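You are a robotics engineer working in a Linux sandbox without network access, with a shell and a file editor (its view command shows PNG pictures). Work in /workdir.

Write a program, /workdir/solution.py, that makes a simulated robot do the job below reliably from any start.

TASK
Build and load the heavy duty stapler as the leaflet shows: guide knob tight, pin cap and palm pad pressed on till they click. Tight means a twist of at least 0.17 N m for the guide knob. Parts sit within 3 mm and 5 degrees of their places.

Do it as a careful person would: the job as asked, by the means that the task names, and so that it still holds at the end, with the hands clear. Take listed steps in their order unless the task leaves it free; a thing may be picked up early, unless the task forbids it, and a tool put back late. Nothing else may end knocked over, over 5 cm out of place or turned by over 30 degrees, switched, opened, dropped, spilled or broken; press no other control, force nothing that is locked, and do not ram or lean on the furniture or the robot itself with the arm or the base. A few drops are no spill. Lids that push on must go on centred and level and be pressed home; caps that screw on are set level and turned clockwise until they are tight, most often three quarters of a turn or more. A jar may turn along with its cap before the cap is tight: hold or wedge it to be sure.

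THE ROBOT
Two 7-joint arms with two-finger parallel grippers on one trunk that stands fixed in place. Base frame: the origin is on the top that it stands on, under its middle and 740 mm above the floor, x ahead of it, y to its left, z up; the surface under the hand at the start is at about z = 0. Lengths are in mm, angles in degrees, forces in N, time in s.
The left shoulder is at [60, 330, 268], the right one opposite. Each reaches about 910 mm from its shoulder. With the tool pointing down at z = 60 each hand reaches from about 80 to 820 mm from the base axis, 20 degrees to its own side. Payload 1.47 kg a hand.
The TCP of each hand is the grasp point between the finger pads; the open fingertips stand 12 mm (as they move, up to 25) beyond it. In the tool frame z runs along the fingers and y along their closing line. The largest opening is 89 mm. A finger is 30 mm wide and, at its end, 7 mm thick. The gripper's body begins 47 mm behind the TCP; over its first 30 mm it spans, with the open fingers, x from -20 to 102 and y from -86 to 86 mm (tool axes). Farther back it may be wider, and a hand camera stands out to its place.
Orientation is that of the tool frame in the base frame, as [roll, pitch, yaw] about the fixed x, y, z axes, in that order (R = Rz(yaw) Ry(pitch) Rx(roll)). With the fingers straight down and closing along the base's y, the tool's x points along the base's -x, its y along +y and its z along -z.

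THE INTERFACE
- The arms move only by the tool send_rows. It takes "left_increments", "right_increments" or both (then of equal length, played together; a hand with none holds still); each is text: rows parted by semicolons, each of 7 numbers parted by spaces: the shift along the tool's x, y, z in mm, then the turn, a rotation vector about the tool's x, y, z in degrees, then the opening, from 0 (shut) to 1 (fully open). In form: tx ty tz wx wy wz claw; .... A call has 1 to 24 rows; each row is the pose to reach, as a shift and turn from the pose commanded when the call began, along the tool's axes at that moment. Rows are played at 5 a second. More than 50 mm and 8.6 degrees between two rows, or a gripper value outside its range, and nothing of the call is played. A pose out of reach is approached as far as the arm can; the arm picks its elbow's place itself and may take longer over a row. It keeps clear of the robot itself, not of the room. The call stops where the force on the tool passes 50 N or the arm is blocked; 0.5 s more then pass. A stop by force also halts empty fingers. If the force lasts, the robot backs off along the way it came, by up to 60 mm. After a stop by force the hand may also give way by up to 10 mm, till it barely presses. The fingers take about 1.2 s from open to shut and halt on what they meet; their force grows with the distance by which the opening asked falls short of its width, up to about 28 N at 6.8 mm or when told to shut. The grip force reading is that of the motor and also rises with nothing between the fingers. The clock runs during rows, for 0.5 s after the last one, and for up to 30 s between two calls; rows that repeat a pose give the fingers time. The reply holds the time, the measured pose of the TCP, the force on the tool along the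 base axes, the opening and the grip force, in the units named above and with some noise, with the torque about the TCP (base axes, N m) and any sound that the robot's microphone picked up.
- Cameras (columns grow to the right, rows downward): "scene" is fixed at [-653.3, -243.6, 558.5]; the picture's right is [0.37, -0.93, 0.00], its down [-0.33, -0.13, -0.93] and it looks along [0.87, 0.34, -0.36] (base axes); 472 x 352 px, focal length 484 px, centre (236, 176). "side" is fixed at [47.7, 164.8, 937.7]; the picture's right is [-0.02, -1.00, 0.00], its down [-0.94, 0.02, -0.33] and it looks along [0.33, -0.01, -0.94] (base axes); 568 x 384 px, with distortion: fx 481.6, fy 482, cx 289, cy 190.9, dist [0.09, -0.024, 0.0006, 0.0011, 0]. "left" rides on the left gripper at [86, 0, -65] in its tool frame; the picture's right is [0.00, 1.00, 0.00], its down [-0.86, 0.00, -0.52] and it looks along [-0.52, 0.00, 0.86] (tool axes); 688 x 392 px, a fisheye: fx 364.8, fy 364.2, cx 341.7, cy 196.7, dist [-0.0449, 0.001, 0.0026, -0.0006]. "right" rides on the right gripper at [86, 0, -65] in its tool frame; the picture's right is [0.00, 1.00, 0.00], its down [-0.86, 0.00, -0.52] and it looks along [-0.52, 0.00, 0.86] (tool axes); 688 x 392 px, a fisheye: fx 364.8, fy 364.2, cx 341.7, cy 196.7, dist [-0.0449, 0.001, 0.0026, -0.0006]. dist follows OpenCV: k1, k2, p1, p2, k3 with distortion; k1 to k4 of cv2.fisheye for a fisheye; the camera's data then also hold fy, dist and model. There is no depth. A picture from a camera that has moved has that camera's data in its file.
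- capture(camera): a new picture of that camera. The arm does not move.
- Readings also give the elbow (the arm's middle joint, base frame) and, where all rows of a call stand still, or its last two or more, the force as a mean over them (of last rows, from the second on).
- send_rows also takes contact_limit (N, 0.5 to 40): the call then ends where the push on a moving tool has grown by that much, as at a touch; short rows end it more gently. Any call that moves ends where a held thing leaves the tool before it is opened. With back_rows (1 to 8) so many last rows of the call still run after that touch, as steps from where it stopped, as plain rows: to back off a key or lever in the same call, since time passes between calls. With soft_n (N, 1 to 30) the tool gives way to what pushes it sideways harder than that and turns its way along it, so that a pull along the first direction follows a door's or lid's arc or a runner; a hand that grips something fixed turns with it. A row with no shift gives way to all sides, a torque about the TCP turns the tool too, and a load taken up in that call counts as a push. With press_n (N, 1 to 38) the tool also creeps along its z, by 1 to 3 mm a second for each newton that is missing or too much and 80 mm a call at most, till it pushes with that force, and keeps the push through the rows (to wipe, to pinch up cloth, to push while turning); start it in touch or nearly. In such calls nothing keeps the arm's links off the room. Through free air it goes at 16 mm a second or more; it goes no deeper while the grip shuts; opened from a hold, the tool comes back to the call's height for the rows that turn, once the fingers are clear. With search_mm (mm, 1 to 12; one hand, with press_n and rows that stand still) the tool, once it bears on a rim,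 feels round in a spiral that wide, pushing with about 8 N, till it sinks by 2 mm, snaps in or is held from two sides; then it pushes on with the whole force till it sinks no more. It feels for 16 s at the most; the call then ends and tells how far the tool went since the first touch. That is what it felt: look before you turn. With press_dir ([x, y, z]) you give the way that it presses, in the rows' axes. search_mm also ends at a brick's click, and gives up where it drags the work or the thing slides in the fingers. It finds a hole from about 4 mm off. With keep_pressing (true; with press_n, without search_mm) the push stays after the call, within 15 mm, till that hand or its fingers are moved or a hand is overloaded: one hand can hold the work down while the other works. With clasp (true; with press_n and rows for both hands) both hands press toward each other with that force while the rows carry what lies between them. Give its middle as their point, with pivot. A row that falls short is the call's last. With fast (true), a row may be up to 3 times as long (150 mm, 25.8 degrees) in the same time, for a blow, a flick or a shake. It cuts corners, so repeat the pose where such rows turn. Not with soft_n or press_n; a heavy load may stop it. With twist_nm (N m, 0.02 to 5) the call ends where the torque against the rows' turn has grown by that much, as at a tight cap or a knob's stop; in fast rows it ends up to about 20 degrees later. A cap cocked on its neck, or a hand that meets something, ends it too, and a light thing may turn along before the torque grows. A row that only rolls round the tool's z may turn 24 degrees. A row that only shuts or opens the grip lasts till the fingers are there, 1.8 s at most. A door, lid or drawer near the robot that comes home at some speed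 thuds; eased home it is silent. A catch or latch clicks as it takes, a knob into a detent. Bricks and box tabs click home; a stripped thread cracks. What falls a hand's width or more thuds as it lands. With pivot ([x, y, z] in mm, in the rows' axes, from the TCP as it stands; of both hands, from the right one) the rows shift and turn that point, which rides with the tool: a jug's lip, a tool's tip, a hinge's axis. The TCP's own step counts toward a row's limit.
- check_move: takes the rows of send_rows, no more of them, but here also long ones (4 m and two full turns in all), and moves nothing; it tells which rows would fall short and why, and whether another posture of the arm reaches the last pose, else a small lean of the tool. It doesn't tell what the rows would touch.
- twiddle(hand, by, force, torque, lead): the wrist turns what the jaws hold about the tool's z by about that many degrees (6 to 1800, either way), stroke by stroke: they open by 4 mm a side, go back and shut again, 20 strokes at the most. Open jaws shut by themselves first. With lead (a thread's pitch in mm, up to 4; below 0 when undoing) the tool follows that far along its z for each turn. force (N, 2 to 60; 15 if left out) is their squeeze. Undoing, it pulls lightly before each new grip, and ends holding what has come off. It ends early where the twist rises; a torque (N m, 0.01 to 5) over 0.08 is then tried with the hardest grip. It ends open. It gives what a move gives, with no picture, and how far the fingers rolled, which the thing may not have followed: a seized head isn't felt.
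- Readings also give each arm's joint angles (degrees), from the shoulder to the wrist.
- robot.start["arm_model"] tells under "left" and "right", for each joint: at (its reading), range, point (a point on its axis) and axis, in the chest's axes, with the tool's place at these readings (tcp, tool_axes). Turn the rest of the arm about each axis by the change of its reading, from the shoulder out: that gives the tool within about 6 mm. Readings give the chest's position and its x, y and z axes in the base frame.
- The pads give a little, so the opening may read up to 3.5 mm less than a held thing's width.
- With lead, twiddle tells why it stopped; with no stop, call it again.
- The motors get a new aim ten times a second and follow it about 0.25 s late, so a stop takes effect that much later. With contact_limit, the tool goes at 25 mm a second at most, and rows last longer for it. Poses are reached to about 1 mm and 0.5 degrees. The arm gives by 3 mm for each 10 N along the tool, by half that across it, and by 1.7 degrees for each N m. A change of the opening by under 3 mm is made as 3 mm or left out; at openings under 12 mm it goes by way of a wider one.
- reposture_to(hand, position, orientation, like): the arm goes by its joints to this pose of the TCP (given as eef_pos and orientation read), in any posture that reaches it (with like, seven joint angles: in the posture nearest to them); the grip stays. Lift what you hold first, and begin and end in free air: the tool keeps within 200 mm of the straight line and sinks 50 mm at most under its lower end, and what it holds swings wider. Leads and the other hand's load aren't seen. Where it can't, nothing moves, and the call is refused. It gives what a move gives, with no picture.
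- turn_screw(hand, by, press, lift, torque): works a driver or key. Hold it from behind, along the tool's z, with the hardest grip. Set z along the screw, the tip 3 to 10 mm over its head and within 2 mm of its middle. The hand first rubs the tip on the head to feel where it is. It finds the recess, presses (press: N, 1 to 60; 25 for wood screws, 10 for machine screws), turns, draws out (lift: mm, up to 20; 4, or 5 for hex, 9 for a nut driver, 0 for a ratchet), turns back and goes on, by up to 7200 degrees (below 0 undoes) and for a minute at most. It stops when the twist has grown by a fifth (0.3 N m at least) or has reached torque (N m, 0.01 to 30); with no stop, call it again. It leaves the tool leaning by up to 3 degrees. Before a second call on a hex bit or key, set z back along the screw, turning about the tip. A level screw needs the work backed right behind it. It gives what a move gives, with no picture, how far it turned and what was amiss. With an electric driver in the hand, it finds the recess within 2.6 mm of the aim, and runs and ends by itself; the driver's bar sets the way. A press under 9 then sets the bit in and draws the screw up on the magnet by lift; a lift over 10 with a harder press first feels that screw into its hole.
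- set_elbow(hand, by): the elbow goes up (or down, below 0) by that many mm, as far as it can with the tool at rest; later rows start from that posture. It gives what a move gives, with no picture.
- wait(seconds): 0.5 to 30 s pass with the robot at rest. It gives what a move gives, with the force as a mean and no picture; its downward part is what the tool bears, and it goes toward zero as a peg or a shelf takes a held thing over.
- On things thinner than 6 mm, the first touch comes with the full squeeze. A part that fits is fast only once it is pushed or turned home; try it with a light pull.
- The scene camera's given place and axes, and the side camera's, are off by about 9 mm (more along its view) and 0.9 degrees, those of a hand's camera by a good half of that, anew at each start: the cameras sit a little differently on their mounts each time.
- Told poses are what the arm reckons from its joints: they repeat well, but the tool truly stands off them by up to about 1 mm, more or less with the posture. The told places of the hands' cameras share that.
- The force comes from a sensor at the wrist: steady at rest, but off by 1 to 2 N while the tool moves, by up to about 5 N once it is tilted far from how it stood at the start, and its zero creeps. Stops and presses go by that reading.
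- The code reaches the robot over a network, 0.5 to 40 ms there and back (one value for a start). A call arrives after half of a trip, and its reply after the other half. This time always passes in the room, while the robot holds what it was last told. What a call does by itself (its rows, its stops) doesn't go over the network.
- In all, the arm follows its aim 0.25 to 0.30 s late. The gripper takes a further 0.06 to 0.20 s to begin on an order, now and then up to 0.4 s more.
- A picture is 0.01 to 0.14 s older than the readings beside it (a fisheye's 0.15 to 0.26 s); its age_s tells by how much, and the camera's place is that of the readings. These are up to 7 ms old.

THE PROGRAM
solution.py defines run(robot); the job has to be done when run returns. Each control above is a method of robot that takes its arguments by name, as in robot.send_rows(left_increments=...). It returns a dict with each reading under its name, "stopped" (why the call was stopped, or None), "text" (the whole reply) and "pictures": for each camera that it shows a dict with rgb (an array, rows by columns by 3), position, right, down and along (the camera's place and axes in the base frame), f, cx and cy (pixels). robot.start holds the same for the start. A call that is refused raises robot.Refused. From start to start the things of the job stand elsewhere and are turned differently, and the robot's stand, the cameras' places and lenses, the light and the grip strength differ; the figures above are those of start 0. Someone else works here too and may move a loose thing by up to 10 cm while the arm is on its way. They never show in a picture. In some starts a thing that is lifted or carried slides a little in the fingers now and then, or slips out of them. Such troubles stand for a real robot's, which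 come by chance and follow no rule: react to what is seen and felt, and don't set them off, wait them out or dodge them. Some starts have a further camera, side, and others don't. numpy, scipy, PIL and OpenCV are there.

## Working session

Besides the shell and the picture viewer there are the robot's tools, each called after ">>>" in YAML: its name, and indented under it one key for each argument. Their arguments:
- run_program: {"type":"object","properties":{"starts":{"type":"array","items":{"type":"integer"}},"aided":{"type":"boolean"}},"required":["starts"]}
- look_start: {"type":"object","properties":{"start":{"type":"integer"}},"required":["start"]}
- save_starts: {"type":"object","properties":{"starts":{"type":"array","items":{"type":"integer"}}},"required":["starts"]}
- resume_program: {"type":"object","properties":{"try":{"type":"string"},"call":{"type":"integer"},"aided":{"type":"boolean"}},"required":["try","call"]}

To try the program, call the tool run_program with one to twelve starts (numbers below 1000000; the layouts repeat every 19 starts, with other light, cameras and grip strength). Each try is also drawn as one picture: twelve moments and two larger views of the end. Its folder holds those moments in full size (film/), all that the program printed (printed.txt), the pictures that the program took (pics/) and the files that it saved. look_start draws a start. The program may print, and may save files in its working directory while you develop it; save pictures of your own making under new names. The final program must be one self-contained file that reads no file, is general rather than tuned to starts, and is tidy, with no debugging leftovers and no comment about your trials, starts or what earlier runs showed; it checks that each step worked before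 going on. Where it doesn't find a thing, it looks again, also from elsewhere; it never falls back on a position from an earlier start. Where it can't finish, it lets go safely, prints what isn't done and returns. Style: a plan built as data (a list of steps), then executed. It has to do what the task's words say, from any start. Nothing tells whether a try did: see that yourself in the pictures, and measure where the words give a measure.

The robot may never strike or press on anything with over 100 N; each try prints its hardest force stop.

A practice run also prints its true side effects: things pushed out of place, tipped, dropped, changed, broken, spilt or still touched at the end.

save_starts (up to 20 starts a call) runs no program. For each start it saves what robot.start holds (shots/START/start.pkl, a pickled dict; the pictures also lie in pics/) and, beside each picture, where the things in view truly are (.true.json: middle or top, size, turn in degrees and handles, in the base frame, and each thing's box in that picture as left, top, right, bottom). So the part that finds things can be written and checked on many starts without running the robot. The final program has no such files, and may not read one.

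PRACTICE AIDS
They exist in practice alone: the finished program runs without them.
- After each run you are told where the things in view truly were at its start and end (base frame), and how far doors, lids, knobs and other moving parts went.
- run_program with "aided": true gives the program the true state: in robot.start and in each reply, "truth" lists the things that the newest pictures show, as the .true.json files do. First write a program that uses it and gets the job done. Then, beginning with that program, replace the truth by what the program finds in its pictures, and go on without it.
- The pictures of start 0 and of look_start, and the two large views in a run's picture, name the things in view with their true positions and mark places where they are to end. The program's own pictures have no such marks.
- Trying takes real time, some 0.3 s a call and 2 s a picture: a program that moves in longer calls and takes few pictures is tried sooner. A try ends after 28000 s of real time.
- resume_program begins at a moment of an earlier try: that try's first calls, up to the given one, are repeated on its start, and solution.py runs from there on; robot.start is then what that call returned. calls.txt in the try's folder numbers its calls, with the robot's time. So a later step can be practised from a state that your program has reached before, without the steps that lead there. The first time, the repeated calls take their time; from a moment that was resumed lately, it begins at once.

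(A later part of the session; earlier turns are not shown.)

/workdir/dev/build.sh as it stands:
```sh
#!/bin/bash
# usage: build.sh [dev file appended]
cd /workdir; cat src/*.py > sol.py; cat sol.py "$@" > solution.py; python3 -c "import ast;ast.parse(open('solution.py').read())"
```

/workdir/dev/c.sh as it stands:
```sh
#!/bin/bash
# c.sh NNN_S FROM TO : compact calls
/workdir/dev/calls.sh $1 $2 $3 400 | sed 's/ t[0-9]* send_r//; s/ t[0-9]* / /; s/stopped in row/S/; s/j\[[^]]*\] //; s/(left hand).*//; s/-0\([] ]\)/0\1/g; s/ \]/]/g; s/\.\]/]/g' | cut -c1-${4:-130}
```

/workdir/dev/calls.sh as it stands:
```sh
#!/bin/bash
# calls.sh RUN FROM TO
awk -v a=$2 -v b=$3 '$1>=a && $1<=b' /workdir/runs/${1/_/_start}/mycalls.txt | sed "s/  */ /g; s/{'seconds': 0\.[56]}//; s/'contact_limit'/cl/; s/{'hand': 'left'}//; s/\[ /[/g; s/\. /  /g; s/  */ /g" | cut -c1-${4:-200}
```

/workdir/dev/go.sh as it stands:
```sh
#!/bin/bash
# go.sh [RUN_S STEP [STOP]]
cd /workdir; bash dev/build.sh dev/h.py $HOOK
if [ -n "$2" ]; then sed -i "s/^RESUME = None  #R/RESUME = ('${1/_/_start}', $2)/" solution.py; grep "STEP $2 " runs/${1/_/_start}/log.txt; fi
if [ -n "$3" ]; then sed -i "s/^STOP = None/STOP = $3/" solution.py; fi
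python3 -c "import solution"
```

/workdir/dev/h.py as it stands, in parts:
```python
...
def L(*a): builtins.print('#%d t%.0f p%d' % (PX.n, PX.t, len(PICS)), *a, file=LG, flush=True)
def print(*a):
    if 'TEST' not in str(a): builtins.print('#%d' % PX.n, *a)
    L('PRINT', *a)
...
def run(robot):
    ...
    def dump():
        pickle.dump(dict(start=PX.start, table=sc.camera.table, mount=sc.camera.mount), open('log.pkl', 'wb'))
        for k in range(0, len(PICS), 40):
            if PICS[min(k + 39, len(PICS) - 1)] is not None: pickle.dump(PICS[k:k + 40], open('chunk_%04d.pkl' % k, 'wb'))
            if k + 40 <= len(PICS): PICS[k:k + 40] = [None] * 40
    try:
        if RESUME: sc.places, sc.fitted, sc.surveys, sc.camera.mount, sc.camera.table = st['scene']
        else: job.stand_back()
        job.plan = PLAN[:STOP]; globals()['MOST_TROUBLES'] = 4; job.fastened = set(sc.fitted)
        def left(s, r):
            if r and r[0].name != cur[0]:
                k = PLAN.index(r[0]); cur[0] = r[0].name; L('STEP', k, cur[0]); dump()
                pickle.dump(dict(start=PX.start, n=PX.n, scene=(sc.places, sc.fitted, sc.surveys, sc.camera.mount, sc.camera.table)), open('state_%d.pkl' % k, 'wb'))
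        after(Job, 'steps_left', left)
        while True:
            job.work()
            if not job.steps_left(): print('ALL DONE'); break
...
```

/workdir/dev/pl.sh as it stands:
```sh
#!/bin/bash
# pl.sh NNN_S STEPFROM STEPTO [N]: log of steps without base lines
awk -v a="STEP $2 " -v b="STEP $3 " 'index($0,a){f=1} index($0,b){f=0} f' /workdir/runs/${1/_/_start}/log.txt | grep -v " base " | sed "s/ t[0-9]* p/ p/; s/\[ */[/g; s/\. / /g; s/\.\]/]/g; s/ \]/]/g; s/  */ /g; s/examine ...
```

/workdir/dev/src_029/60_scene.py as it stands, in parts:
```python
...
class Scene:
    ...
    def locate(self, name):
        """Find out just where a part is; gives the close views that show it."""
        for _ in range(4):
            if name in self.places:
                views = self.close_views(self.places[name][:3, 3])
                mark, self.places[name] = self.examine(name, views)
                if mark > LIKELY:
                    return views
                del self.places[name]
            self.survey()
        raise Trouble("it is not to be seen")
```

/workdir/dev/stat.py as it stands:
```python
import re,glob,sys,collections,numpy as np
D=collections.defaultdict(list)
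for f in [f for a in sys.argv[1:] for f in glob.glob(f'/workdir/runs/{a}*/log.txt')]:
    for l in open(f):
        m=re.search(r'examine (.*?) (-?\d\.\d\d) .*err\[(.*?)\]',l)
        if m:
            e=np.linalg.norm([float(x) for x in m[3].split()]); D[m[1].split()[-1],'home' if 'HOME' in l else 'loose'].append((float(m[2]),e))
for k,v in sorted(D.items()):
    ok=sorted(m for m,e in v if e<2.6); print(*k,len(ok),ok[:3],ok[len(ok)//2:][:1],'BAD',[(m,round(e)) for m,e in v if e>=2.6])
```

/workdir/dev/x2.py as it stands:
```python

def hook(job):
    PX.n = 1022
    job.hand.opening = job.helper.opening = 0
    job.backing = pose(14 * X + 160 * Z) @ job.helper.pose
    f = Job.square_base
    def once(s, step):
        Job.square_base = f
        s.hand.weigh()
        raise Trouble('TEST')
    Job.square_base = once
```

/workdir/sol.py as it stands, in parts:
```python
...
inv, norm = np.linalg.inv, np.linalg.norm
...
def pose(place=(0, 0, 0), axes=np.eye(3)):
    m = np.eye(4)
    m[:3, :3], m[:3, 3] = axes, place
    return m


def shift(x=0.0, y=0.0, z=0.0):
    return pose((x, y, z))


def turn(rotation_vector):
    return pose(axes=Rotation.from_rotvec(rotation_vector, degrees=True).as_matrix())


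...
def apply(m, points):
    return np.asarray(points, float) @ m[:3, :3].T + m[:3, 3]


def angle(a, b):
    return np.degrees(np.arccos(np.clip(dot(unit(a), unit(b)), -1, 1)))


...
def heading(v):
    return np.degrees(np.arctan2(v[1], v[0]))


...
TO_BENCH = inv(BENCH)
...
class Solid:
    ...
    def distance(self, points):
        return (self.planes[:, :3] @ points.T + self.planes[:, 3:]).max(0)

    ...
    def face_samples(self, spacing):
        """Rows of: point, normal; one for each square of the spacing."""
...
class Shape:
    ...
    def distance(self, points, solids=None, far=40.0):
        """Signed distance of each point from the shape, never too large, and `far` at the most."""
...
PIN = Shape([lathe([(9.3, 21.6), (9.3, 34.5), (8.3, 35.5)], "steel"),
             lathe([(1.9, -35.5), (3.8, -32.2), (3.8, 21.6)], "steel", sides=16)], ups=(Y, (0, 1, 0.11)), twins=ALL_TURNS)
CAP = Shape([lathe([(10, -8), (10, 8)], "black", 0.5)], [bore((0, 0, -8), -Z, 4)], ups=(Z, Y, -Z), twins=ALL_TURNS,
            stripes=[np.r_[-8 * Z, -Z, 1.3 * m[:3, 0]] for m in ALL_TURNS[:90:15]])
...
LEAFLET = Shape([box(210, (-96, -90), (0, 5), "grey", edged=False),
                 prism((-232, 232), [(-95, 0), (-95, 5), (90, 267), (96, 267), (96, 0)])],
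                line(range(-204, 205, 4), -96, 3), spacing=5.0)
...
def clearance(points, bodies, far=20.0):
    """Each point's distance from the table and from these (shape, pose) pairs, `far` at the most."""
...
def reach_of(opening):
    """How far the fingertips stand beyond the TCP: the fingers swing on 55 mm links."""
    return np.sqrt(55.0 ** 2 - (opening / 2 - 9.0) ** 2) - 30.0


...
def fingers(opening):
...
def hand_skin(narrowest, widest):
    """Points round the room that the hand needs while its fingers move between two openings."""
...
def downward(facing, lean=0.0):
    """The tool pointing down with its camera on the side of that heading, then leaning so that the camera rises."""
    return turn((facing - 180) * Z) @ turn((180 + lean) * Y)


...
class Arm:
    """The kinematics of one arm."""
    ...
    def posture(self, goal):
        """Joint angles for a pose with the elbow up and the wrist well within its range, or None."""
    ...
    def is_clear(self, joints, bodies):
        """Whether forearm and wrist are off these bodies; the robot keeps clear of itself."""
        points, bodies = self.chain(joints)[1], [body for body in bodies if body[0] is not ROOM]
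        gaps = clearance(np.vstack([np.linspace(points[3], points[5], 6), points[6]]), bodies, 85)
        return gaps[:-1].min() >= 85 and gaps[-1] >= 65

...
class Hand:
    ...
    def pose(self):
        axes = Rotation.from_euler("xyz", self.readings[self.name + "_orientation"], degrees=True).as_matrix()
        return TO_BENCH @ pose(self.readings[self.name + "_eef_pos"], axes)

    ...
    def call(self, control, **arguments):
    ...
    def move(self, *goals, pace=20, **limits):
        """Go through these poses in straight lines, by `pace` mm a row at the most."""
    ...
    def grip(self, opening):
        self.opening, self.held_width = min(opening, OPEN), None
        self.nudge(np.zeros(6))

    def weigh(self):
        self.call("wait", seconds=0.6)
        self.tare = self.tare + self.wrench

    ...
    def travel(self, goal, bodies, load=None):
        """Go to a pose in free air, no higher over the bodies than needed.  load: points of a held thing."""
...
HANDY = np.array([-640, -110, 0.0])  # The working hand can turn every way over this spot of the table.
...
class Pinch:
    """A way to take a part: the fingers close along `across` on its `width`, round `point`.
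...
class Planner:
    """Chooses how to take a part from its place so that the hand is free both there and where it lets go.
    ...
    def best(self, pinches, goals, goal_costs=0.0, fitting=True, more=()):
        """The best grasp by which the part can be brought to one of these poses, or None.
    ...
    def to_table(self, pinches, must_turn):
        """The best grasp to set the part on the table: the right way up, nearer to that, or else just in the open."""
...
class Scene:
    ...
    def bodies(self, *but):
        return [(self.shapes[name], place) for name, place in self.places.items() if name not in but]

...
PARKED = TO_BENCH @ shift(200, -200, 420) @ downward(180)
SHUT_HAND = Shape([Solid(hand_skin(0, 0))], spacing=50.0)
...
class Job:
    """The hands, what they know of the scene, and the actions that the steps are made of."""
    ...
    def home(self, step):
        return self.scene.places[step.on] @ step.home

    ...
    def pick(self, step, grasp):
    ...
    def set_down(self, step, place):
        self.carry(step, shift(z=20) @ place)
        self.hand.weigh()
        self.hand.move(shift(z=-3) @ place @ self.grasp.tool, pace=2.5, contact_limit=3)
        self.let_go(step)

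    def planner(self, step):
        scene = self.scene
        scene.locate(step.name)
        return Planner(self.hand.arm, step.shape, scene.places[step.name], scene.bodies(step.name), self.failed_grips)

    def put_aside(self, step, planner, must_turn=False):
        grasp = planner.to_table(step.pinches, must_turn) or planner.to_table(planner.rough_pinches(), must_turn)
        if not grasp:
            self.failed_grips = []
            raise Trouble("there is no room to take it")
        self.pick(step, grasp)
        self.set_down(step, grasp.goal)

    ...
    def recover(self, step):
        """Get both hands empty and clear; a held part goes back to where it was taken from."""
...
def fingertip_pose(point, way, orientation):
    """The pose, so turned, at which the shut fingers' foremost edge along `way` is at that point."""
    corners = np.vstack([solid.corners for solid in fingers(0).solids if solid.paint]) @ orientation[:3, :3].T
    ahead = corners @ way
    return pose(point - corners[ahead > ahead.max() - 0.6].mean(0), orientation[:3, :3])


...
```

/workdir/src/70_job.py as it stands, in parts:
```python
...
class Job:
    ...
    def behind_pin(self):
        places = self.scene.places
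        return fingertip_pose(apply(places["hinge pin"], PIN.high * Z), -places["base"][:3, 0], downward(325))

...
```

```bash
cd /workdir && dev/py <<'E'
for run,k in (('034_1167',45),('032_1285',123)):
  R=Rec(run); sc=R.at(k); st=STEP['pin cap']; ra=Arm(R.L['start'],'right'); pl=sc.places
  for f,l in ((325,0),(325,-30),(320,-45),(180,60),(200,55),(300,-35)):
    tool=fingertip_pose(apply(pl['hinge pin'],PIN.high*Z),-pl['base'][:3,0],downward(f,l))
    js=[ra.posture(shift(z=z)@tool) for z in (0,160)]; B=sc.bodies('pin cap','hinge pin')
    o=[]
    for yaw in (0,90,180,270):
        P=Planner(R.hand.arm,CAP,shift(-640,-110,10)@turn(yaw*Z)@turn(90*X),sc.bodies('pin cap'),[])
        g=P.best(st.pinches,pl['base']@pose(st.way[-1])@st.home@P.twins,more=[(SHUT_HAND,tool)])
        o.append(g and 'c%d f%d l%d'%(g.cost,heading((g.goal@g.tool)[:3,0])%360,angle((g.goal@g.tool)[:3,2],-Z)))
    print(f,l,[j if j is None else j.round() for j in js],js[0] is not None and ra.is_clear(js[0],B),'%.1f'%clearance(apply(tool,hand_skin(0,0)),B,60).min(),'leaf %.0f'%clearance(apply(tool,hand_skin(0,0))+0*Z,[(LEAFLET,pl['leaflet'])],60).min(),o)
E
```

```text
325 0 [array([  46.,   15.,   -0.,  126.,   -0.,   39., -144.]), array([  46.,    2.,   -0.,  114.,   -0.,   64., -144.])] True 3.3 leaf 47 [None, None, None, None]
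325 -30 [array([ 49.,   8.,  -1., 140., -69.,  19., -79.]), array([  52.,  -13.,    1.,  137.,  -33.,   38., -113.])] True 11.6 leaf 50 ['c12 f176 l9', None, 'c4 f176 l9', 'c4 f176 l9']
320 -45 [array([ 56.,  10.,   0., 140., -94.,  34., -44.]), array([ 57., -13.,   1., 141., -62.,  39., -81.])] True 12.1 leaf 39 ['c12 f176 l9', 'c13 f356 l9', 'c4 f176 l9', 'c4 f176 l9']
180 60 [None, None] False 12.3 leaf 41 ['c12 f176 l9', None, 'c4 f176 l9', 'c4 f176 l9']
200 55 [None, array([  47.,  -17.,   -1.,  148.,  105.,   15., -117.])] False 11.9 leaf 24 ['c12 f176 l9', None, 'c4 f176 l9', 'c4 f176 l9']
300 -35 [array([ 59.,  14.,  -1., 132., -59.,  40., -58.]), array([ 62.,  -4.,  -1., 127., -42.,  56., -80.])] True 6.6 leaf 48 ['c12 f176 l9', 'c21 f356 l29', 'c4 f176 l9', 'c4 f176 l9']
325 0 [array([  47.,    5.,    0.,  140.,    0.,   35., -143.]), array([  47.,  -10.,    0.,  128.,    0.,   63., -143.])] True 3.7 leaf 46 [None, None, None, None]
325 -30 [array([ 49.,  -1.,   1., 152., -73.,  19., -72.]), array([  55.,  -26.,    1.,  148.,  -33.,   41., -112.])] True 11.8 leaf 50 ['c12 f175 l9', None, 'c4 f175 l9', 'c4 f175 l9']
320 -45 [array([ 59.,   1.,   1., 152., -94.,  36., -39.]), array([ 62., -26.,   1., 152., -59.,  44., -81.])] True 12.3 leaf 39 ['c12 f175 l9', 'c13 f355 l9', 'c4 f175 l9', 'c4 f175 l9']
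180 60 [None, None] False 12.4 leaf 40 ['c12 f175 l9', None, 'c4 f175 l9', 'c4 f175 l9']
200 55 [None, None] False 12.1 leaf 21 ['c12 f175 l9', None, 'c4 f175 l9', 'c4 f175 l9']
300 -35 [array([ 61.,   5.,   0., 144., -61.,  40., -53.]), array([ 65., -16.,   0., 138., -41.,  59., -77.])] True 9.6 leaf 48 ['c12 f175 l9', 'c21 f355 l29', 'c4 f175 l9', 'c4 f175 l9']
```

```bash
cd /workdir && dev/py <<'E'
for run,k in (('034_1167',45),('032_1285',123)):
  R=Rec(run); sc=R.at(k); st=STEP['pin cap']; ra=Arm(R.L['start'],'right'); pl=sc.places
  for f,l in ((315,-40),(320,-45),(340,-45),(0,-45)):
    tool=fingertip_pose(apply(pl['hinge pin'],PIN.high*Z),-pl['base'][:3,0],downward(f,l))
    js=[ra.posture(shift(z=z)@tool) for z in (0,160)]
    print(f,l,[j if j is None else j.round() for j in js],[round(PIN.distance(apply(inv(pl['hinge pin'])@tool,so.face_samples(1)[:,:3])).min(),1) for so in fingers(0).solids])
  print(ra.posture(PARKED))
E
```

```text
315 -40 [array([ 56.,  11.,  -1., 138., -81.,  32., -53.]), array([ 58., -11.,   1., 137., -52.,  44., -86.])] [np.float64(4.7), np.float64(16.5), np.float64(30.0), np.float64(-0.2), np.float64(3.8), np.float64(25.8)]
320 -45 [array([ 56.,  10.,   0., 140., -94.,  34., -44.]), array([ 57., -13.,   1., 141., -62.,  39., -81.])] [np.float64(4.5), np.float64(16.3), np.float64(31.2), np.float64(0.1), np.float64(4.8), np.float64(28.3)]
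340 -45 [array([  47.,    8.,    1.,  142., -128.,   20.,  -34.]), array([ 44., -18.,   1., 148., -66.,  15., -99.])] [np.float64(2.4), np.float64(13.5), np.float64(30.9), np.float64(0.1), np.float64(7.5), np.float64(29.9)]
0 -45 [None, None] [np.float64(-0.2), np.float64(9.3), np.float64(30.0), np.float64(0.2), np.float64(10.4), np.float64(30.3)]
[  42.86  -50.21   -0.    123.85    0.    106.37 -137.14]
315 -40 [array([ 58.,   2.,   1., 150., -82.,  34., -48.]), array([ 62., -23.,   1., 148., -50.,  47., -84.])] [np.float64(4.5), np.float64(16.3), np.float64(30.1), np.float64(-0.2), np.float64(4.0), np.float64(26.0)]
320 -45 [array([ 59.,   1.,   1., 152., -94.,  36., -39.]), array([ 62., -26.,   1., 152., -59.,  44., -81.])] [np.float64(4.3), np.float64(16.2), np.float64(31.1), np.float64(0.1), np.float64(5.1), np.float64(28.6)]
340 -45 [array([  49.,   -1.,    1.,  154., -129.,   23.,  -30.]), array([  47.,  -33.,    1.,  161.,  -59.,   18., -105.])] [np.float64(2.2), np.float64(13.3), np.float64(31.0), np.float64(0.1), np.float64(7.8), np.float64(29.9)]
0 -45 [None, None] [np.float64(-0.3), np.float64(9.0), np.float64(30.0), np.float64(0.3), np.float64(10.6), np.float64(30.3)]
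[  42.9   -50.21    0.    123.82    0.    106.39 -137.09]
```

```bash
cd /workdir && sed -i 's/downward(325))/downward(320, -45))/' src/70_job.py && sed -i "s/globals()\['MOST_TROUBLES'\] = 4/globals()['MOST_TROUBLES'] = 5/" dev/h.py && HOOK=dev/x2.py dev/go.sh 032_1167 10 11; rm -rf runs/035_start1167/pics
```

```text
#978 t1450 p144 STEP 10 pin cap
#1907 t2795 p278 STEP 10 pin cap
```

>>> resume_program:
  try: "032_start1167"
  call: 1022
  aided: true

```text
start 1167: the program ran to its end; ended at 2631 s after 772 calls; force stops 1, the hardest at 52 N; side effects: none; picture: runs/036_start1167/film.png
truly, at the start (base frame, mm): stapler base middle [359.0, 142.0, 42.0], turned -138.0 degrees; anvil middle [377.0, 496.0, 5.0], turned 100.0 degrees; paper guide middle [548.0, 284.0, 23.0], turned 32.0 degrees; return spring middle [587.0, 212.0, 9.0], turned -136.0 degrees; staple magazine middle [243.0, 51.0, 30.0], turned -135.0 degrees; copper staple strip middle [451.0, 372.0, 18.0], turned -177.0 degrees; copper staple strip middle [482.0, 320.0, 18.0], turned -135.0 degrees; sprung pusher middle [445.0, 283.0, 19.0], turned -135.0 degrees; stapler lever middle [196.0, 9.0, 48.0], turned -135.0 degrees; hinge pin middle [383.0, 333.0, 24.0], turned -45.0 degrees; guide knob middle [496.0, 154.0, 11.0], turned 34.0 degrees; pin cap middle [424.0, 222.0, 16.0], turned -135.0 degrees; palm pad middle [529.0, 390.0, 13.0], turned 134.0 degrees; stapler leaflet middle [537.0, -61.0, 133.0], turned -133.0 degrees; long parts board middle [223.0, 32.0, 13.0], turned -135.0 degrees; small parts board middle [460.0, 297.0, 13.0], turned -135.0 degrees
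truly, at the end (base frame, mm): stapler base middle [354.0, 139.0, 42.0], turned -138.0 degrees; anvil middle [271.0, 232.0, 23.0], turned -139.0 degrees; paper guide middle [301.0, 198.0, 23.0], turned -138.0 degrees; return spring middle [320.0, 177.0, 36.0], turned -31.0 degrees; staple magazine middle [354.0, 138.0, 64.0], turned -137.0 degrees; copper staple strip middle [318.0, 176.0, 67.0], turned -138.0 degrees; copper staple strip middle [288.0, 211.0, 67.0], turned -138.0 degrees; sprung pusher middle [358.0, 133.0, 67.0], turned -136.0 degrees; stapler lever middle [350.0, 139.0, 89.0], turned -136.0 degrees; hinge pin middle [432.0, 50.0, 68.0], turned -48.0 degrees; guide knob middle [302.0, 197.0, 35.0], turned -125.0 degrees; pin cap middle [457.0, 73.0, 68.0], turned -48.0 degrees; palm pad middle [529.0, 390.0, 13.0], turned 134.0 degrees; stapler leaflet middle [537.0, -61.0, 133.0], turned -133.0 degrees; small parts board middle [460.0, 297.0, 13.0], turned -135.0 degrees; long parts board middle [223.0, 32.0, 13.0], turned -135.0 degrees
#1023 pin cap: stopped (left hand): the force on the tool passed its limit at 52 N (the readings are from after the stop); the commanded pose is now the measured one
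#1224 pin cap: it slipped out of the fingers
#1382 pin cap: it slipped out of the fingers
#1515 pin cap: it slipped out of the fingers
#1794 ALL DONE
#1794 t2631 pics 138 real 1241 cpu 89
```

```bash
cd /workdir; dev/pl.sh 036_1167 10 11 70
```

```text
#1022 p0 STEP 10 pin cap
#1023 p0 PRINT pin cap: stopped (left hand): the force on the tool passed its limit at 52 N (the readings are from after
#1039 p3 ex pin cap 1.39 [106 82 14] [-389.5 297 8.6] err[0.1 0.7 0.6] tilt 180/180 
#1134 p23 survey missing []
#1213 p38 ex pin cap 1.43 [102 86 4] [-389.4 297.2 8.5] err[0.2 0.9 0.5] tilt 180/180 
#1213 p38 grasp None
#1213 p38 grasp c146 w20/34 f148 l0>f135 l0
#1224 p39 heard thud
#1224 p39 PRINT pin cap: it slipped out of the fingers
#1255 p46 survey missing []
#1267 p49 ex pin cap 1.32 [101 68 1] [-536.7 189.1 16.4] err[0 0.3 0.4] tilt 180/180 
#1344 p64 ex pin cap 1.36 [105 68 1] [-536.7 188.9 16.6] err[-0 0.1 0.6] tilt 180/180 
#1344 p64 grasp None
#1344 p64 grasp c142 w20/34 f175 l0>f135 l0
#1370 p68 ex pin cap 1.53 [112 87 1] [-638.5 -107.8 8.5] err[-0 0.3 0.5] tilt 180/180 
#1370 p68 grasp None
#1370 p68 grasp c191 w20/34 f134 l-40>f90 l50
#1382 p69 PRINT pin cap: it slipped out of the fingers
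#1412 p76 survey missing []
#1425 p79 ex pin cap 1.07 [68 76 2] [-572.8 -35.7 7.4] err[-0.1 -0.3 -0.6] 
#1503 p94 ex pin cap 1.06 [66 78 2] [-572.7 -35.8 7.5] err[0 -0.5 -0.5] 
#1503 p94 grasp c46 w20/34 f120 l40>f165 l-51
#1515 p95 PRINT pin cap: it slipped out of the fingers
#1549 p103 survey missing []
#1560 p106 ex pin cap 1.31 [101 64 0] [-511.2 289.7 8.5] err[-0 0.5 0.5] tilt 180/180 
#1636 p121 ex pin cap 1.29 [99 65 0] [-511.2 289.7 8.6] err[0.1 0.5 0.6] tilt 180/180 
#1636 p121 grasp None
#1636 p121 grasp c140 w20/34 f136 l0>f135 l0
#1662 p125 ex pin cap 1.51 [110 86 0] [-640.2 -108.9 8.6] err[0.4 -0 0.6] tilt 180/180 
#1662 p125 grasp None
#1662 p125 grasp c191 w20/34 f139 l-40>f89 l50
#1692 p129 ex pin cap 1.00 [58 89 4] [-639.8 -111.1 9.5] err[0.1 -0.1 -0.5] tilt 90/88 
#1692 p129 grasp None
#1692 p129 grasp c146 w20/34 f253 l61>f134 l-30
#1723 p133 ex pin cap 1.15 [69 88 0] [-642.5 -109 7.8] err[-0.5 -0.2 -0.2] 
#1723 p133 grasp c46 w20/34 f138 l40>f165 l-51
#1744 p135 load slid 0.2 err[0.2 0.7 0.4] tilt 90/90 w19.5
#1746 p135 adv at [0.7 -0.3 0]
#1747 p135 adv at [2.3 0.3 -0.1]
#1767 p135 heard snap
#1794 p138 PRINT ALL DONE
#1794 p138 PRINT t2631 pics 138 real 1241
```

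```bash
cd /workdir && dev/c.sh 036_1167 1220 1225; dev/c.sh 036_1167 1736 1775 200 | cut -c1-170 | grep -v wait | awk 'NR<8 || NR%3==0'; cat > dev/x3.py <<'E'

def hook(job):
    PX.n = 1022
    job.hand.opening = job.helper.opening = 0
    job.backing = pose(14 * X + 160 * Z) @ job.helper.pose
    def test(s, step):
        hand = s.hand
        try: hand.weigh()
        except Trouble: pass
        s.recover(step)
        def cap(): return [(apply(TO_BENCH, x['centre']), x['tilt'], x['yaw']) for x in hand.readings['truth'] if x['name'] == 'pin cap'][0]
        pl = s.planner(step); g = pl.to_table([Pinch((0, 0, 0), X, 20, (6,), (0,), lean=-1)], False); s.pick(step, g); s.set_down(step, g.goal)
        def tool(f, slide, z=2): return pose(cap()[0] * (1, 1, 0) + (reach_of(20) + z) * Z) @ downward(f) @ shift(slide)
        for f, slide in [(135, 0), (142, 0), (150, 0), (157, 0), (135, 6), (135, 10), (135, 12), (135, 14), (135, -10), (135, -12), (135, -14)]:
            hand.grip(34); t = tool(f, slide); hand.move(shift(z=25) @ t, t); hand.grip(0); hand.call('wait', seconds=3)
            L('grip', f, slide, 'w%.1f' % hand.width, apply(inv(hand.pose), cap()[0]), cap()[1:]); hand.grip(34); hand.move(shift(z=25) @ hand.pose)
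        for slide in (10, 0, -10, 10, 0, -10, 10, 0, -10):
            if cap()[1] not in (0, 180, 1, 179):
                s.scene.places[step.name] = pose(cap()[0]); pl = s.planner(step)
                g = pl.to_table([Pinch((0, 0, 0), X, 20, (4, 1), lean=-1)], True) or pl.to_table([Pinch((0, 0, 0), X, 20, (4, 1), lean=-1)], False)
                try: s.pick(step, g); s.set_down(step, g.goal)
                except Trouble as e: L('turning', e); s.recover(step)
                hand.travel(pose(HANDY + 90 * Z) @ downward(135), s.scene.bodies())
                if cap()[1] not in (0, 180, 1, 179): continue
            hand.grip(34); t = tool(135, slide); hand.move(shift(z=35) @ t, t); hand.grip(0); hand.held_width = hand.width; o = []
            try:
                hand.move(shift(z=30) @ t)
                for k in range(8):
                    hand.move(pose(HANDY + (0, -20 + 100 * (k % 2), 75)) @ downward(135 + 20 * (k % 2), 20 * (-1) ** k), pace=25)
                    o.append('%s %.1f' % (apply(inv(hand.pose), cap()[0])[::2], hand.width))
                hand.move(pose(HANDY + (reach_of(20) + 2.5) * Z) @ downward(135)); o.append('held')
            except Trouble as e: o.append('SLIP')
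            L('wave', slide, *o); hand.grip(34); hand.move(shift(z=30) @ hand.pose); hand.call('wait', seconds=2)
        raise SystemError
    Job.square_base = test
E
HOOK=dev/x3.py dev/go.sh 032_1167 10 11
```

```text
1221 {cl: 5} [-389.1 296.5 32.6] f[0.3 -0.6 -0.7] t[10 4 1] w33.5 
1222 [-389.1 296.5 32.6] f[0.3 -0.6 -0.6] t[10 7 2] w19.5 
1223 {cl: 9} [-389.6 297.1 52.5] f[-0.3 -0.2 -1] t[-1 -1 1] w19.5 
1224 [-560.2 157.8 145.2] f[0.1 -0.3 -0.6] t[4 2 2] w0.0 S 15 
1225 [-560.2 157.8 145.1] f[0.1 -0.3 -0.6] t[3 1 2] w6.0 
1736 [-420.4 273.2 98.8] f[-0.1 0.4 -0.8] t[-5 -11 -3] w19.5 
1737 [-420.4 273.2 98.9] f[-0.2 0.5 -0.8] t[-6 -6 -5] w19.5 R [-0.3 282.7 419.9] f[0.2 0.1 0] t[-1 8 -1] w0.0 
1738 repost {'hand': 'right'} [-420.6 273.1 98.9] f[-0.1 0.5 -0.8] t[-4 -10 -3] w19.5 
1739 [-420.4 273.2 98.8] f[-0.2 0.5 -0.8] t[-5 -9 -4] w19.5 R [-267.2 255.8 112.7] f[-0.1 0.3 0.1] t[-3 -1 5] w0.0 
1740 {cl: 5} [-420.5 273.2 98.8] f[-0.2 0.5 -0.8] t[-7 -10 -5] w19.5 R [-266.6 257 73.3] f[-0.1 0.5 0.1] t[-7 -3 7] w0.0 
1742 {cl: 3} [-420.4 273.2 98.8] f[-0.1 0.6 -0.8] t[-6 -10 -5] w19.5 R [-280.8 256.9 72.8] f[0.8 0.4 0.7] t[-6 -1 5] w0.0 S 10 (right hand): the force on the tool change 
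1746 {cl: 4} [-419.5 273.1 73.8] f[0.2 0.1 -1] t[0 -8 0] w19.5 
1748 [-398 272.2 74] f[-2.3 0.3 -1.1] t[-1 -4 0] w19.5 
1751 [-397.3 265 113] f[0.1 0.3 -1] t[-1 -8 -3] w0.0 
1755 {cl: 3} [-410.1 273.7 76.2] f[-0.6 -0.1 -1] t[1 -2 1] w0.0 S 9 
1758 [-410.3 274.1 76.4] f[-5.6 0 -0.3] t[2 -1 2] w0.0 R [-281.7 257 72.6] f[6.5 0.1 2.6] t[-6 2 0] w0.0 
1761 [-410.3 273.2 77.1] f[-11.3 0.3 -0.5] t[1 7 1] w0.0 R [-282.6 257.2 72.5] f[11.8 0.5 1.6] t[-3 -4 -11] w0.0 
1764 [-410 272.7 77.7] f[-16 0.9 -2.2] t[5 13 6] w0.0 R [-282.9 257.3 72.6] f[18.5 0.5 3.2] t[-6 -6 -18] w0.0 
1767 [-409 272.8 77.2] f[-19.9 1.9 -2] t[3 13 7] w0.0 R [-282.9 257.9 72.5] f[23.4 -0.7 2.5] t[-6 -13 -23] w0.0 snap
1770 [-409.4 272.9 76.4] f[-8.9 1 -0.9] t[1 6 4] w0.0 R [-281.5 257.7 74] f[5.8 0.3 -2.6] t[-13 -16 -2] w0.0 
1773 [-409.6 273.6 75.4] f[-2.3 0 -1.2] t[0 -1 0] w0.0 R [-281 257.4 74.7] f[2.3 0.5 -0.6] t[-8 -6 1] w0.0 
#978 t1450 p144 STEP 10 pin cap
#1907 t2795 p278 STEP 10 pin cap
```

>>> resume_program:
  try: "032_start1167"
  call: 1022
  aided: true

```text
start 1167: the program ran to its end; ended at 1556 s after 17 calls; force stops 1, the hardest at 52 N; side effects: none; picture: runs/037_start1167/film.png
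truly, at the start (base frame, mm): stapler base middle [359.0, 142.0, 42.0], turned -138.0 degrees; anvil middle [377.0, 496.0, 5.0], turned 100.0 degrees; paper guide middle [548.0, 284.0, 23.0], turned 32.0 degrees; return spring middle [587.0, 212.0, 9.0], turned -136.0 degrees; staple magazine middle [243.0, 51.0, 30.0], turned -135.0 degrees; copper staple strip middle [451.0, 372.0, 18.0], turned -177.0 degrees; copper staple strip middle [482.0, 320.0, 18.0], turned -135.0 degrees; sprung pusher middle [445.0, 283.0, 19.0], turned -135.0 degrees; stapler lever middle [196.0, 9.0, 48.0], turned -135.0 degrees; hinge pin middle [383.0, 333.0, 24.0], turned -45.0 degrees; guide knob middle [496.0, 154.0, 11.0], turned 34.0 degrees; pin cap middle [424.0, 222.0, 16.0], turned -135.0 degrees; palm pad middle [529.0, 390.0, 13.0], turned 134.0 degrees; stapler leaflet middle [537.0, -61.0, 133.0], turned -133.0 degrees; long parts board middle [223.0, 32.0, 13.0], turned -135.0 degrees; small parts board middle [460.0, 297.0, 13.0], turned -135.0 degrees
truly, at the end (base frame, mm): stapler base middle [354.0, 139.0, 42.0], turned -138.0 degrees; anvil middle [271.0, 232.0, 23.0], turned -139.0 degrees; paper guide middle [301.0, 198.0, 23.0], turned -138.0 degrees; return spring middle [319.0, 177.0, 36.0], turned -31.0 degrees; staple magazine middle [354.0, 138.0, 64.0], turned -137.0 degrees; copper staple strip middle [318.0, 176.0, 67.0], turned -138.0 degrees; copper staple strip middle [287.0, 211.0, 67.0], turned -138.0 degrees; sprung pusher middle [358.0, 133.0, 67.0], turned -136.0 degrees; stapler lever middle [350.0, 139.0, 89.0], turned -136.0 degrees; hinge pin middle [432.0, 50.0, 68.0], turned -48.0 degrees; guide knob middle [302.0, 197.0, 35.0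], turned -125.0 degrees; pin cap middle [485.0, 66.0, 8.0], turned -67.0 degrees; palm pad middle [529.0, 390.0, 13.0], turned 134.0 degrees; stapler leaflet middle [537.0, -61.0, 133.0], turned -133.0 degrees; small parts board middle [460.0, 297.0, 13.0], turned -135.0 degrees; long parts board middle [223.0, 32.0, 13.0], turned -135.0 degrees
#1039 Traceback (most recent call last):
  File "solution.py", line 1914, in run
    job.work()
    ~~~~~~~~^^
  File "solution.py", line 1774, in work
    action(self, step)
    ~~~~~~^^^^^^^^^^^^
  File "solution.py", line 1933, in test
    pl = s.planner(step); g = pl.to_table([Pinch((0, 0, 0), X, 20, (6,), (0,), lean=-1)], False); s.pick(step, g); s.set_down(step, g.goal)
                                                                                                  ~~~~~~^^^^^^^^^
  File "solution.py", line 1471, in pick
    tool = scene.places[step.name] @ grasp.tool
                                     ^^^^^^^^^^
AttributeError: 'NoneType' object has no attribute 'tool'

#1039 t1556 pics 3 real 28 cpu 4
```

```bash
cd /workdir; sed 's/  */ /g' runs/037_start1167/log.txt | cut -c1-220
```

```text
#1022 t0 p0 STEP 10 pin cap
#1039 t1556 p3 examine pin cap 1.37 [104. 80. 12.] [-389.5 296.9 8.6] err[0.1 0.7 0.6] tilt 180/180 
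#1039 t1556 p3 grasp None
#1039 t1556 p3 PRINT Traceback (most recent call last):
 File "solution.py", line 1914, in run
 job.work()
 ~~~~~~~~^^
 File "solution.py", line 1774, in work
 action(self, step)
 ~~~~~~^^^^^^^^^^^^
 File "solution.py", line 1933, in test
 pl = s.planner(step); g = pl.to_table([Pinch((0, 0, 0), X, 20, (6,), (0,), lean=-1)], False); s.pick(step, g); s.set_down(step, g.goal)
 ~~~~~~^^^^^^^^^
 File "solution.py", line 1471, in pick
 tool = scene.places[step.name] @ grasp.tool
 ^^^^^^^^^^
AttributeError: 'NoneType' object has no attribute 'tool'

#1039 t1556 p3 PRINT t1556 pics 3 real 28 cpu 4
```

```bash
cd /workdir && sed -i 's/pl.to_table(\[Pinch((0, 0, 0), X, 20, (6,), (0,), lean=-1)\], False); s.pick/pl.to_table([Pinch((0, 0, 0), X, 20, (5, 3, 1), lean=-1)], False); s.pick/' dev/x3.py && HOOK=dev/x3.py dev/go.sh 032_1167 10 11
```

```text
#978 t1450 p144 STEP 10 pin cap
#1907 t2795 p278 STEP 10 pin cap
```

>>> resume_program:
  try: "032_start1167"
  call: 1022
  aided: true

```text
start 1167: the program ran to its end; ended at 1823 s after 220 calls; force stops 1, the hardest at 52 N; side effects: none; picture: runs/038_start1167/film.png
truly, at the start (base frame, mm): stapler base middle [359.0, 142.0, 42.0], turned -138.0 degrees; anvil middle [377.0, 496.0, 5.0], turned 100.0 degrees; paper guide middle [548.0, 284.0, 23.0], turned 32.0 degrees; return spring middle [587.0, 212.0, 9.0], turned -136.0 degrees; staple magazine middle [243.0, 51.0, 30.0], turned -135.0 degrees; copper staple strip middle [451.0, 372.0, 18.0], turned -177.0 degrees; copper staple strip middle [482.0, 320.0, 18.0], turned -135.0 degrees; sprung pusher middle [445.0, 283.0, 19.0], turned -135.0 degrees; stapler lever middle [196.0, 9.0, 48.0], turned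 -135.0 degrees; hinge pin middle [383.0, 333.0, 24.0], turned -45.0 degrees; guide knob middle [496.0, 154.0, 11.0], turned 34.0 degrees; pin cap middle [424.0, 222.0, 16.0], turned -135.0 degrees; palm pad middle [529.0, 390.0, 13.0], turned 134.0 degrees; stapler leaflet middle [537.0, -61.0, 133.0], turned -133.0 degrees; long parts board middle [223.0, 32.0, 13.0], turned -135.0 degrees; small parts board middle [460.0, 297.0, 13.0], turned -135.0 degrees
truly, at the end (base frame, mm): stapler base middle [354.0, 139.0, 42.0], turned -138.0 degrees; anvil middle [271.0, 232.0, 23.0], turned -139.0 degrees; paper guide middle [301.0, 198.0, 23.0], turned -138.0 degrees; return spring middle [319.0, 177.0, 36.0], turned -31.0 degrees; staple magazine middle [354.0, 138.0, 64.0], turned -137.0 degrees; copper staple strip middle [318.0, 176.0, 67.0], turned -138.0 degrees; copper staple strip middle [287.0, 211.0, 67.0], turned -138.0 degrees; sprung pusher middle [358.0, 133.0, 67.0], turned -136.0 degrees; stapler lever middle [350.0, 139.0, 89.0], turned -136.0 degrees; hinge pin middle [432.0, 50.0, 68.0], turned -49.0 degrees; guide knob middle [302.0, 197.0, 35.0], turned -125.0 degrees; pin cap middle [485.0, 66.0, 8.0], turned -67.0 degrees; palm pad middle [529.0, 390.0, 13.0], turned 134.0 degrees; stapler leaflet middle [537.0, -61.0, 133.0], turned -133.0 degrees; long parts board middle [223.0, 32.0, 13.0], turned -135.0 degrees; small parts board middle [460.0, 297.0, 13.0], turned -135.0 degrees
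#1047 pin cap: the fingers met something
#1242 Traceback (most recent call last):
  File "solution.py", line 1914, in run
    job.work()
    ~~~~~~~~^^
  File "solution.py", line 1774, in work
    action(self, step)
    ~~~~~~^^^^^^^^^^^^
  File "solution.py", line 1933, in test
    pl = s.planner(step); g = pl.to_table([Pinch((0, 0, 0), X, 20, (5, 3, 1), lean=-1)], False); s.pick(step, g); s.set_down(step, g.goal)
                                                                                                 ~~~~~~^^^^^^^^^
  File "solution.py", line 1471, in pick
    tool = scene.places[step.name] @ grasp.tool
                                     ^^^^^^^^^^
AttributeError: 'NoneType' object has no attribute 'tool'

#1242 t1823 pics 42 real 349 cpu 69
```

```bash
cd /workdir; sed 's/  */ /g' $(ls -d runs/*1167 | tail -1)/log.txt | cut -c1-220
```

```text
#1022 t0 p0 STEP 10 pin cap
#1039 t1556 p3 examine pin cap 1.38 [104. 83. 12.] [-389.8 297. 8.9] err[-0.1 0.7 0.9] tilt 180/180 
#1039 t1556 p3 grasp c152 w20/34 f188 l-10>f135 l-10
#1047 t1580 p4 PRINT pin cap: the fingers met something
#1065 t1601 p7 examine pin cap 1.31 [101. 81. 17.] [-389.6 297. 9. ] err[-0. 0.7 1. ] tilt 180/180 
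#1160 t1715 p27 base -349.25 152.36 0.43 yaw -3.10 err[-0.7 0.3 0.4] tilt 0/0
#1160 t1715 p27 survey missing [] cpu 23
#1222 t1797 p39 base -349.13 152.51 0.30 yaw -3.10 err[-0.5 0.5 0.3] tilt 0/0
#1242 t1823 p42 examine pin cap 1.33 [93. 84. 7.] [-389.7 297.1 8.9] err[-0.1 0.8 0.9] tilt 180/180 
#1242 t1823 p42 grasp None
#1242 t1823 p42 PRINT Traceback (most recent call last):
 File "solution.py", line 1914, in run
 job.work()
 ~~~~~~~~^^
 File "solution.py", line 1774, in work
 action(self, step)
 ~~~~~~^^^^^^^^^^^^
 File "solution.py", line 1933, in test
 pl = s.planner(step); g = pl.to_table([Pinch((0, 0, 0), X, 20, (5, 3, 1), lean=-1)], False); s.pick(step, g); s.set_down(step, g.goal)
 ~~~~~~^^^^^^^^^
 File "solution.py", line 1471, in pick
 tool = scene.places[step.name] @ grasp.tool
 ^^^^^^^^^^
AttributeError: 'NoneType' object has no attribute 'tool'

#1242 t1823 p42 PRINT t1823 pics 42 real 349 cpu 69
```

```bash
cd /workdir && dev/c.sh 038_1167 1044 1049; python3 - <<'E'
s=open('/workdir/dev/x3.py').read()
a=s.index("        pl = s.planner(step); g = pl.to_table([Pinch((0, 0, 0), X, 20, (5, 3, 1)"); b=s.index("\n",a)
s=s[:a]+'''        for _ in range(4):
            try: s.put_aside(step, s.planner(step)); break
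            except Trouble as e: L('aside', e); s.recover(step); hand.call('wait', seconds=2); s.scene.places[step.name] = pose(cap()[0])'''+s[b:]
open('/workdir/dev/x3.py','w').write(s)
E
HOOK=dev/x3.py dev/go.sh 032_1167 10 11
```

```text
1044 [-398.7 295.3 67.1] f[0.1 -0.4 -0.9] t[8 1 3] w33.5 
1045 wait [-398.7 295.3 67.2] f[0.1 -0.5 -0.8] t[8 1 4] w33.5 
1047 {cl: 5} [-398.3 295.8 40.4] f[-0.1 -0.6 0.1] t[5 -4 3] w33.5 S 2 
1048 [-398.3 295.8 40.4] f[0 -0.6 -0.7] t[11 -2 3] w39.5 
1049 [-398.2 295.7 70.3] f[0.2 -0.9 -0.4] t[13 -1 4] w39.5 
#978 t1450 p144 STEP 10 pin cap
#1907 t2795 p278 STEP 10 pin cap
```

>>> resume_program:
  try: "032_start1167"
  call: 1022
  aided: true

```text
start 1167: the program ran to its end; ended at 2064 s after 302 calls; force stops 1, the hardest at 52 N; side effects: none; picture: runs/039_start1167/film.png
truly, at the start (base frame, mm): stapler base middle [359.0, 142.0, 42.0], turned -138.0 degrees; anvil middle [377.0, 496.0, 5.0], turned 100.0 degrees; paper guide middle [548.0, 284.0, 23.0], turned 32.0 degrees; return spring middle [587.0, 212.0, 9.0], turned -136.0 degrees; staple magazine middle [243.0, 51.0, 30.0], turned -135.0 degrees; copper staple strip middle [451.0, 372.0, 18.0], turned -177.0 degrees; copper staple strip middle [482.0, 320.0, 18.0], turned -135.0 degrees; sprung pusher middle [445.0, 283.0, 19.0], turned -135.0 degrees; stapler lever middle [196.0, 9.0, 48.0], turned -135.0 degrees; hinge pin middle [383.0, 333.0, 24.0], turned -45.0 degrees; guide knob middle [496.0, 154.0, 11.0], turned 34.0 degrees; pin cap middle [424.0, 222.0, 16.0], turned -135.0 degrees; palm pad middle [529.0, 390.0, 13.0], turned 134.0 degrees; stapler leaflet middle [537.0, -61.0, 133.0], turned -133.0 degrees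; long parts board middle [223.0, 32.0, 13.0], turned -135.0 degrees; small parts board middle [460.0, 297.0, 13.0], turned -135.0 degrees
truly, at the end (base frame, mm): stapler base middle [354.0, 139.0, 42.0], turned -138.0 degrees; anvil middle [271.0, 232.0, 23.0], turned -139.0 degrees; paper guide middle [301.0, 198.0, 23.0], turned -138.0 degrees; return spring middle [319.0, 177.0, 36.0], turned -31.0 degrees; staple magazine middle [354.0, 138.0, 64.0], turned -138.0 degrees; copper staple strip middle [318.0, 176.0, 67.0], turned -138.0 degrees; copper staple strip middle [287.0, 211.0, 67.0], turned -138.0 degrees; sprung pusher middle [358.0, 133.0, 67.0], turned -136.0 degrees; stapler lever middle [350.0, 139.0, 89.0], turned -136.0 degrees; hinge pin middle [432.0, 50.0, 68.0], turned -48.0 degrees; guide knob middle [302.0, 197.0, 35.0], turned -125.0 degrees; pin cap middle [384.0, 531.0, 8.0], turned 154.0 degrees; palm pad middle [529.0, 390.0, 13.0], turned 134.0 degrees; small parts board middle [460.0, 297.0, 13.0], turned -135.0 degrees
#1324 Traceback (most recent call last):
  File "solution.py", line 1914, in run
    job.work()
    ~~~~~~~~^^
  File "solution.py", line 1774, in work
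    action(self, step)
    ~~~~~~^^^^^^^^^^^^
  File "solution.py", line 1957, in test
    raise SystemError
SystemError

#1324 t2064 pics 12 real 633 cpu 18
```

```bash
cd /workdir; sed 's/  */ /g' $(ls -d runs/*1167 | tail -1)/log.txt | cut -c1-220
```

```text
#1022 t0 p0 STEP 10 pin cap
#1039 t1556 p3 examine pin cap 1.38 [105. 84. 14.] [-389.6 296.9 8.6] err[0. 0.7 0.6] tilt 180/180 
#1039 t1556 p3 grasp c158 w20/34 f157 l10>f134 l10
#1059 t1607 p4 grip 135 0 w20.0 [ 0.3 -0.1 19. ] (180, -90.0)
#1065 t1617 p4 grip 142 0 w19.5 [ 0.6 -0.4 19.3] (180, -90.0)
#1071 t1627 p4 grip 150 0 w20.0 [-0.2 -0.1 19. ] (180, -90.0)
#1077 t1637 p4 grip 157 0 w19.5 [-0.2 -0.2 19.6] (180, -90.0)
#1083 t1647 p4 grip 135 6 w20.0 [-6.2 -0.2 19.6] (180, -90.0)
#1089 t1657 p4 grip 135 10 w20.0 [-10.2 0.2 18.9] (180, -90.0)
#1095 t1667 p4 grip 135 12 w20.0 [-11.7 0.7 19.5] (180, -90.0)
#1101 t1677 p4 grip 135 14 w20.0 [-14. 0.3 19.1] (180, -90.0)
#1107 t1686 p4 grip 135 -10 w20.0 [10. 0. 18.7] (180, -90.0)
#1113 t1696 p4 grip 135 -12 w20.0 [10.4 -0.6 19. ] (180, -90.0)
#1119 t1706 p4 grip 135 -14 w20.0 [15. 0.2 19.2] (180, -90.0)
#1132 t1727 p4 wave 10 [-10. 19.2] 20.0 [-9.5 19.5] 20.0 [-10.4 19.2] 20.0 [-9.5 19.3] 20.0 [-10.4 18.9] 20.0 [-10.3 19.6] 20.0 SLIP
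#1147 t1746 p7 examine pin cap 1.13 [74. 90. 9.] [-737.9 -69.9 9.6] err[-0.4 0.1 -0.4] tilt 90/88 
#1147 t1746 p7 grasp c135 w20/34 f240 l60>f134 l-30
#1181 t1814 p8 wave 0 [ 0.6 19.1] 19.5 [ 0.6 18.9] 19.5 [-0.3 19.3] 19.5 [ 0.3 19.1] 19.5 [ 0.8 19.5] 19.5 [ 0.4 19.4] 19.5 [ 0.7 19.6] 19.5 [ 0.5 19.9] 19.5 held
#1191 t1829 p8 wave -10 [10.1 19.1] 19.5 [ 9.3 18.9] 19.5 SLIP
#1211 t1851 p11 examine pin cap 0.92 [55. 86. 9.] [-707.9 42.8 9.8] err[-0.1 1.1 -0.2] tilt 90/88 
#1211 t1851 p11 grasp c119 w20/34 f70 l60>f134 l-18
#1241 t1915 p12 wave 10 [-10. 18.2] 19.5 [-10.9 19.1] 19.5 [-10.4 18.9] 19.5 [-9.8 18.3] 19.5 [-10.5 18.5] 19.5 [-9.9 19. ] 19.5 [-9.7 18.8] 19.5 [-10.2 19. ] 19.5 held
#1257 t1944 p12 wave 0 [ 0.4 16.9] 19.5 [-0.3 15.1] 19.5 [-0.4 15.8] 19.5 [ 0.5 15.4] 19.5 [-0.5 15.7] 19.5 [-0. 15.5] 19.5 [ 0.6 15.6] 19.5 [ 0.3 15.3] 19.5 held
#1273 t1972 p12 wave -10 [10.2 19. ] 19.5 [10.6 19.9] 19.5 [10.3 19.7] 19.5 [10. 18.] 19.5 [10.1 17.8] 19.5 [10.6 18.6] 19.5 [10.4 18.2] 19.5 [10.6 17.7] 19.5 held
#1289 t2002 p12 wave 10 [-10.1 18.7] 19.5 [-10. 18.8] 19.5 [-10.5 18.4] 19.5 [-10.1 19. ] 19.5 [-10.8 18.9] 19.5 [-10.1 18.6] 19.5 [-10. 18.9] 19.5 [-10. 19.2] 19.5 held
#1305 t2031 p12 wave 0 [ 0.3 19.5] 19.5 [ 0.5 19.2] 19.5 [ 0.4 19. ] 19.5 [-0.1 19.2] 19.5 [ 0.3 18.9] 19.5 [ 0.7 19.1] 19.5 [-0.1 18.9] 19.5 [ 0.5 19.1] 19.5 held
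#1321 t2059 p12 wave -10 [ 9.2 19.3] 19.5 [ 8.7 18.7] 19.5 [ 9.6 18.6] 19.5 [ 9.1 19. ] 19.5 [ 9. 18.5] 19.5 [ 8.8 19.5] 19.5 [ 9.1 18.8] 19.5 [ 8.9 19.3] 19.5 held
#1324 t2064 p12 PRINT Traceback (most recent call last):
 File "solution.py", line 1914, in run
 job.work()
 ~~~~~~~~^^
 File "solution.py", line 1774, in work
 action(self, step)
 ~~~~~~^^^^^^^^^^^^
 File "solution.py", line 1957, in test
 raise SystemError
SystemError

#1324 t2064 p12 PRINT t2064 pics 12 real 633 cpu 18
```

```bash
cd /workdir && python3 dev/stat.py 032 | cut -c1-220
```

```text
anvil home 12 [1.38, 1.39, 1.4] [1.54] BAD []
anvil loose 16 [1.2, 1.2, 1.21] [1.28] BAD []
cap home 18 [0.25, 0.29, 0.34] [0.44] BAD []
cap loose 21 [0.81, 0.91, 0.92] [1.05] BAD [(0.16, 110), (-0.41, 309), (0.52, 174), (0.54, 174), (-0.43, 302), (0.37, 174), (0.33, 41), (-0.44, 336), (0.17, 247), (0.45, 109), (0.43, 108), (0.37, 173), (0.08, 75), (0.4, 
guide home 15 [0.89, 0.9, 0.93] [0.95] BAD []
guide loose 16 [0.87, 0.94, 0.95] [0.99] BAD []
knob home 11 [0.69, 0.77, 0.78] [0.8] BAD []
knob loose 47 [0.61, 0.65, 0.73] [0.9] BAD []
lever home 12 [1.03, 1.06, 1.07] [1.13] BAD []
lever loose 11 [0.99, 1.05, 1.07] [1.1] BAD []
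magazine home 23 [0.61, 0.63, 0.68] [0.75] BAD []
magazine loose 11 [0.93, 0.97, 0.98] [1.01] BAD []
pad home 9 [1.2, 1.21, 1.22] [1.25] BAD []
pad loose 9 [1.05, 1.08, 1.11] [1.15] BAD []
pin home 21 [0.43, 0.43, 0.44] [0.6] BAD []
pin loose 11 [0.88, 0.92, 0.92] [0.96] BAD [(0.23, 37)]
pusher home 22 [0.82, 0.82, 0.84] [0.93] BAD []
pusher loose 13 [0.77, 0.8, 0.82] [0.86] BAD []
spring home 11 [1.05, 1.07, 1.11] [1.19] BAD []
spring loose 20 [0.69, 0.73, 0.79] [0.94] BAD []
strip home 46 [0.69, 0.74, 0.77] [0.87] BAD []
strip loose 24 [0.65, 0.72, 0.72] [0.81] BAD []
```

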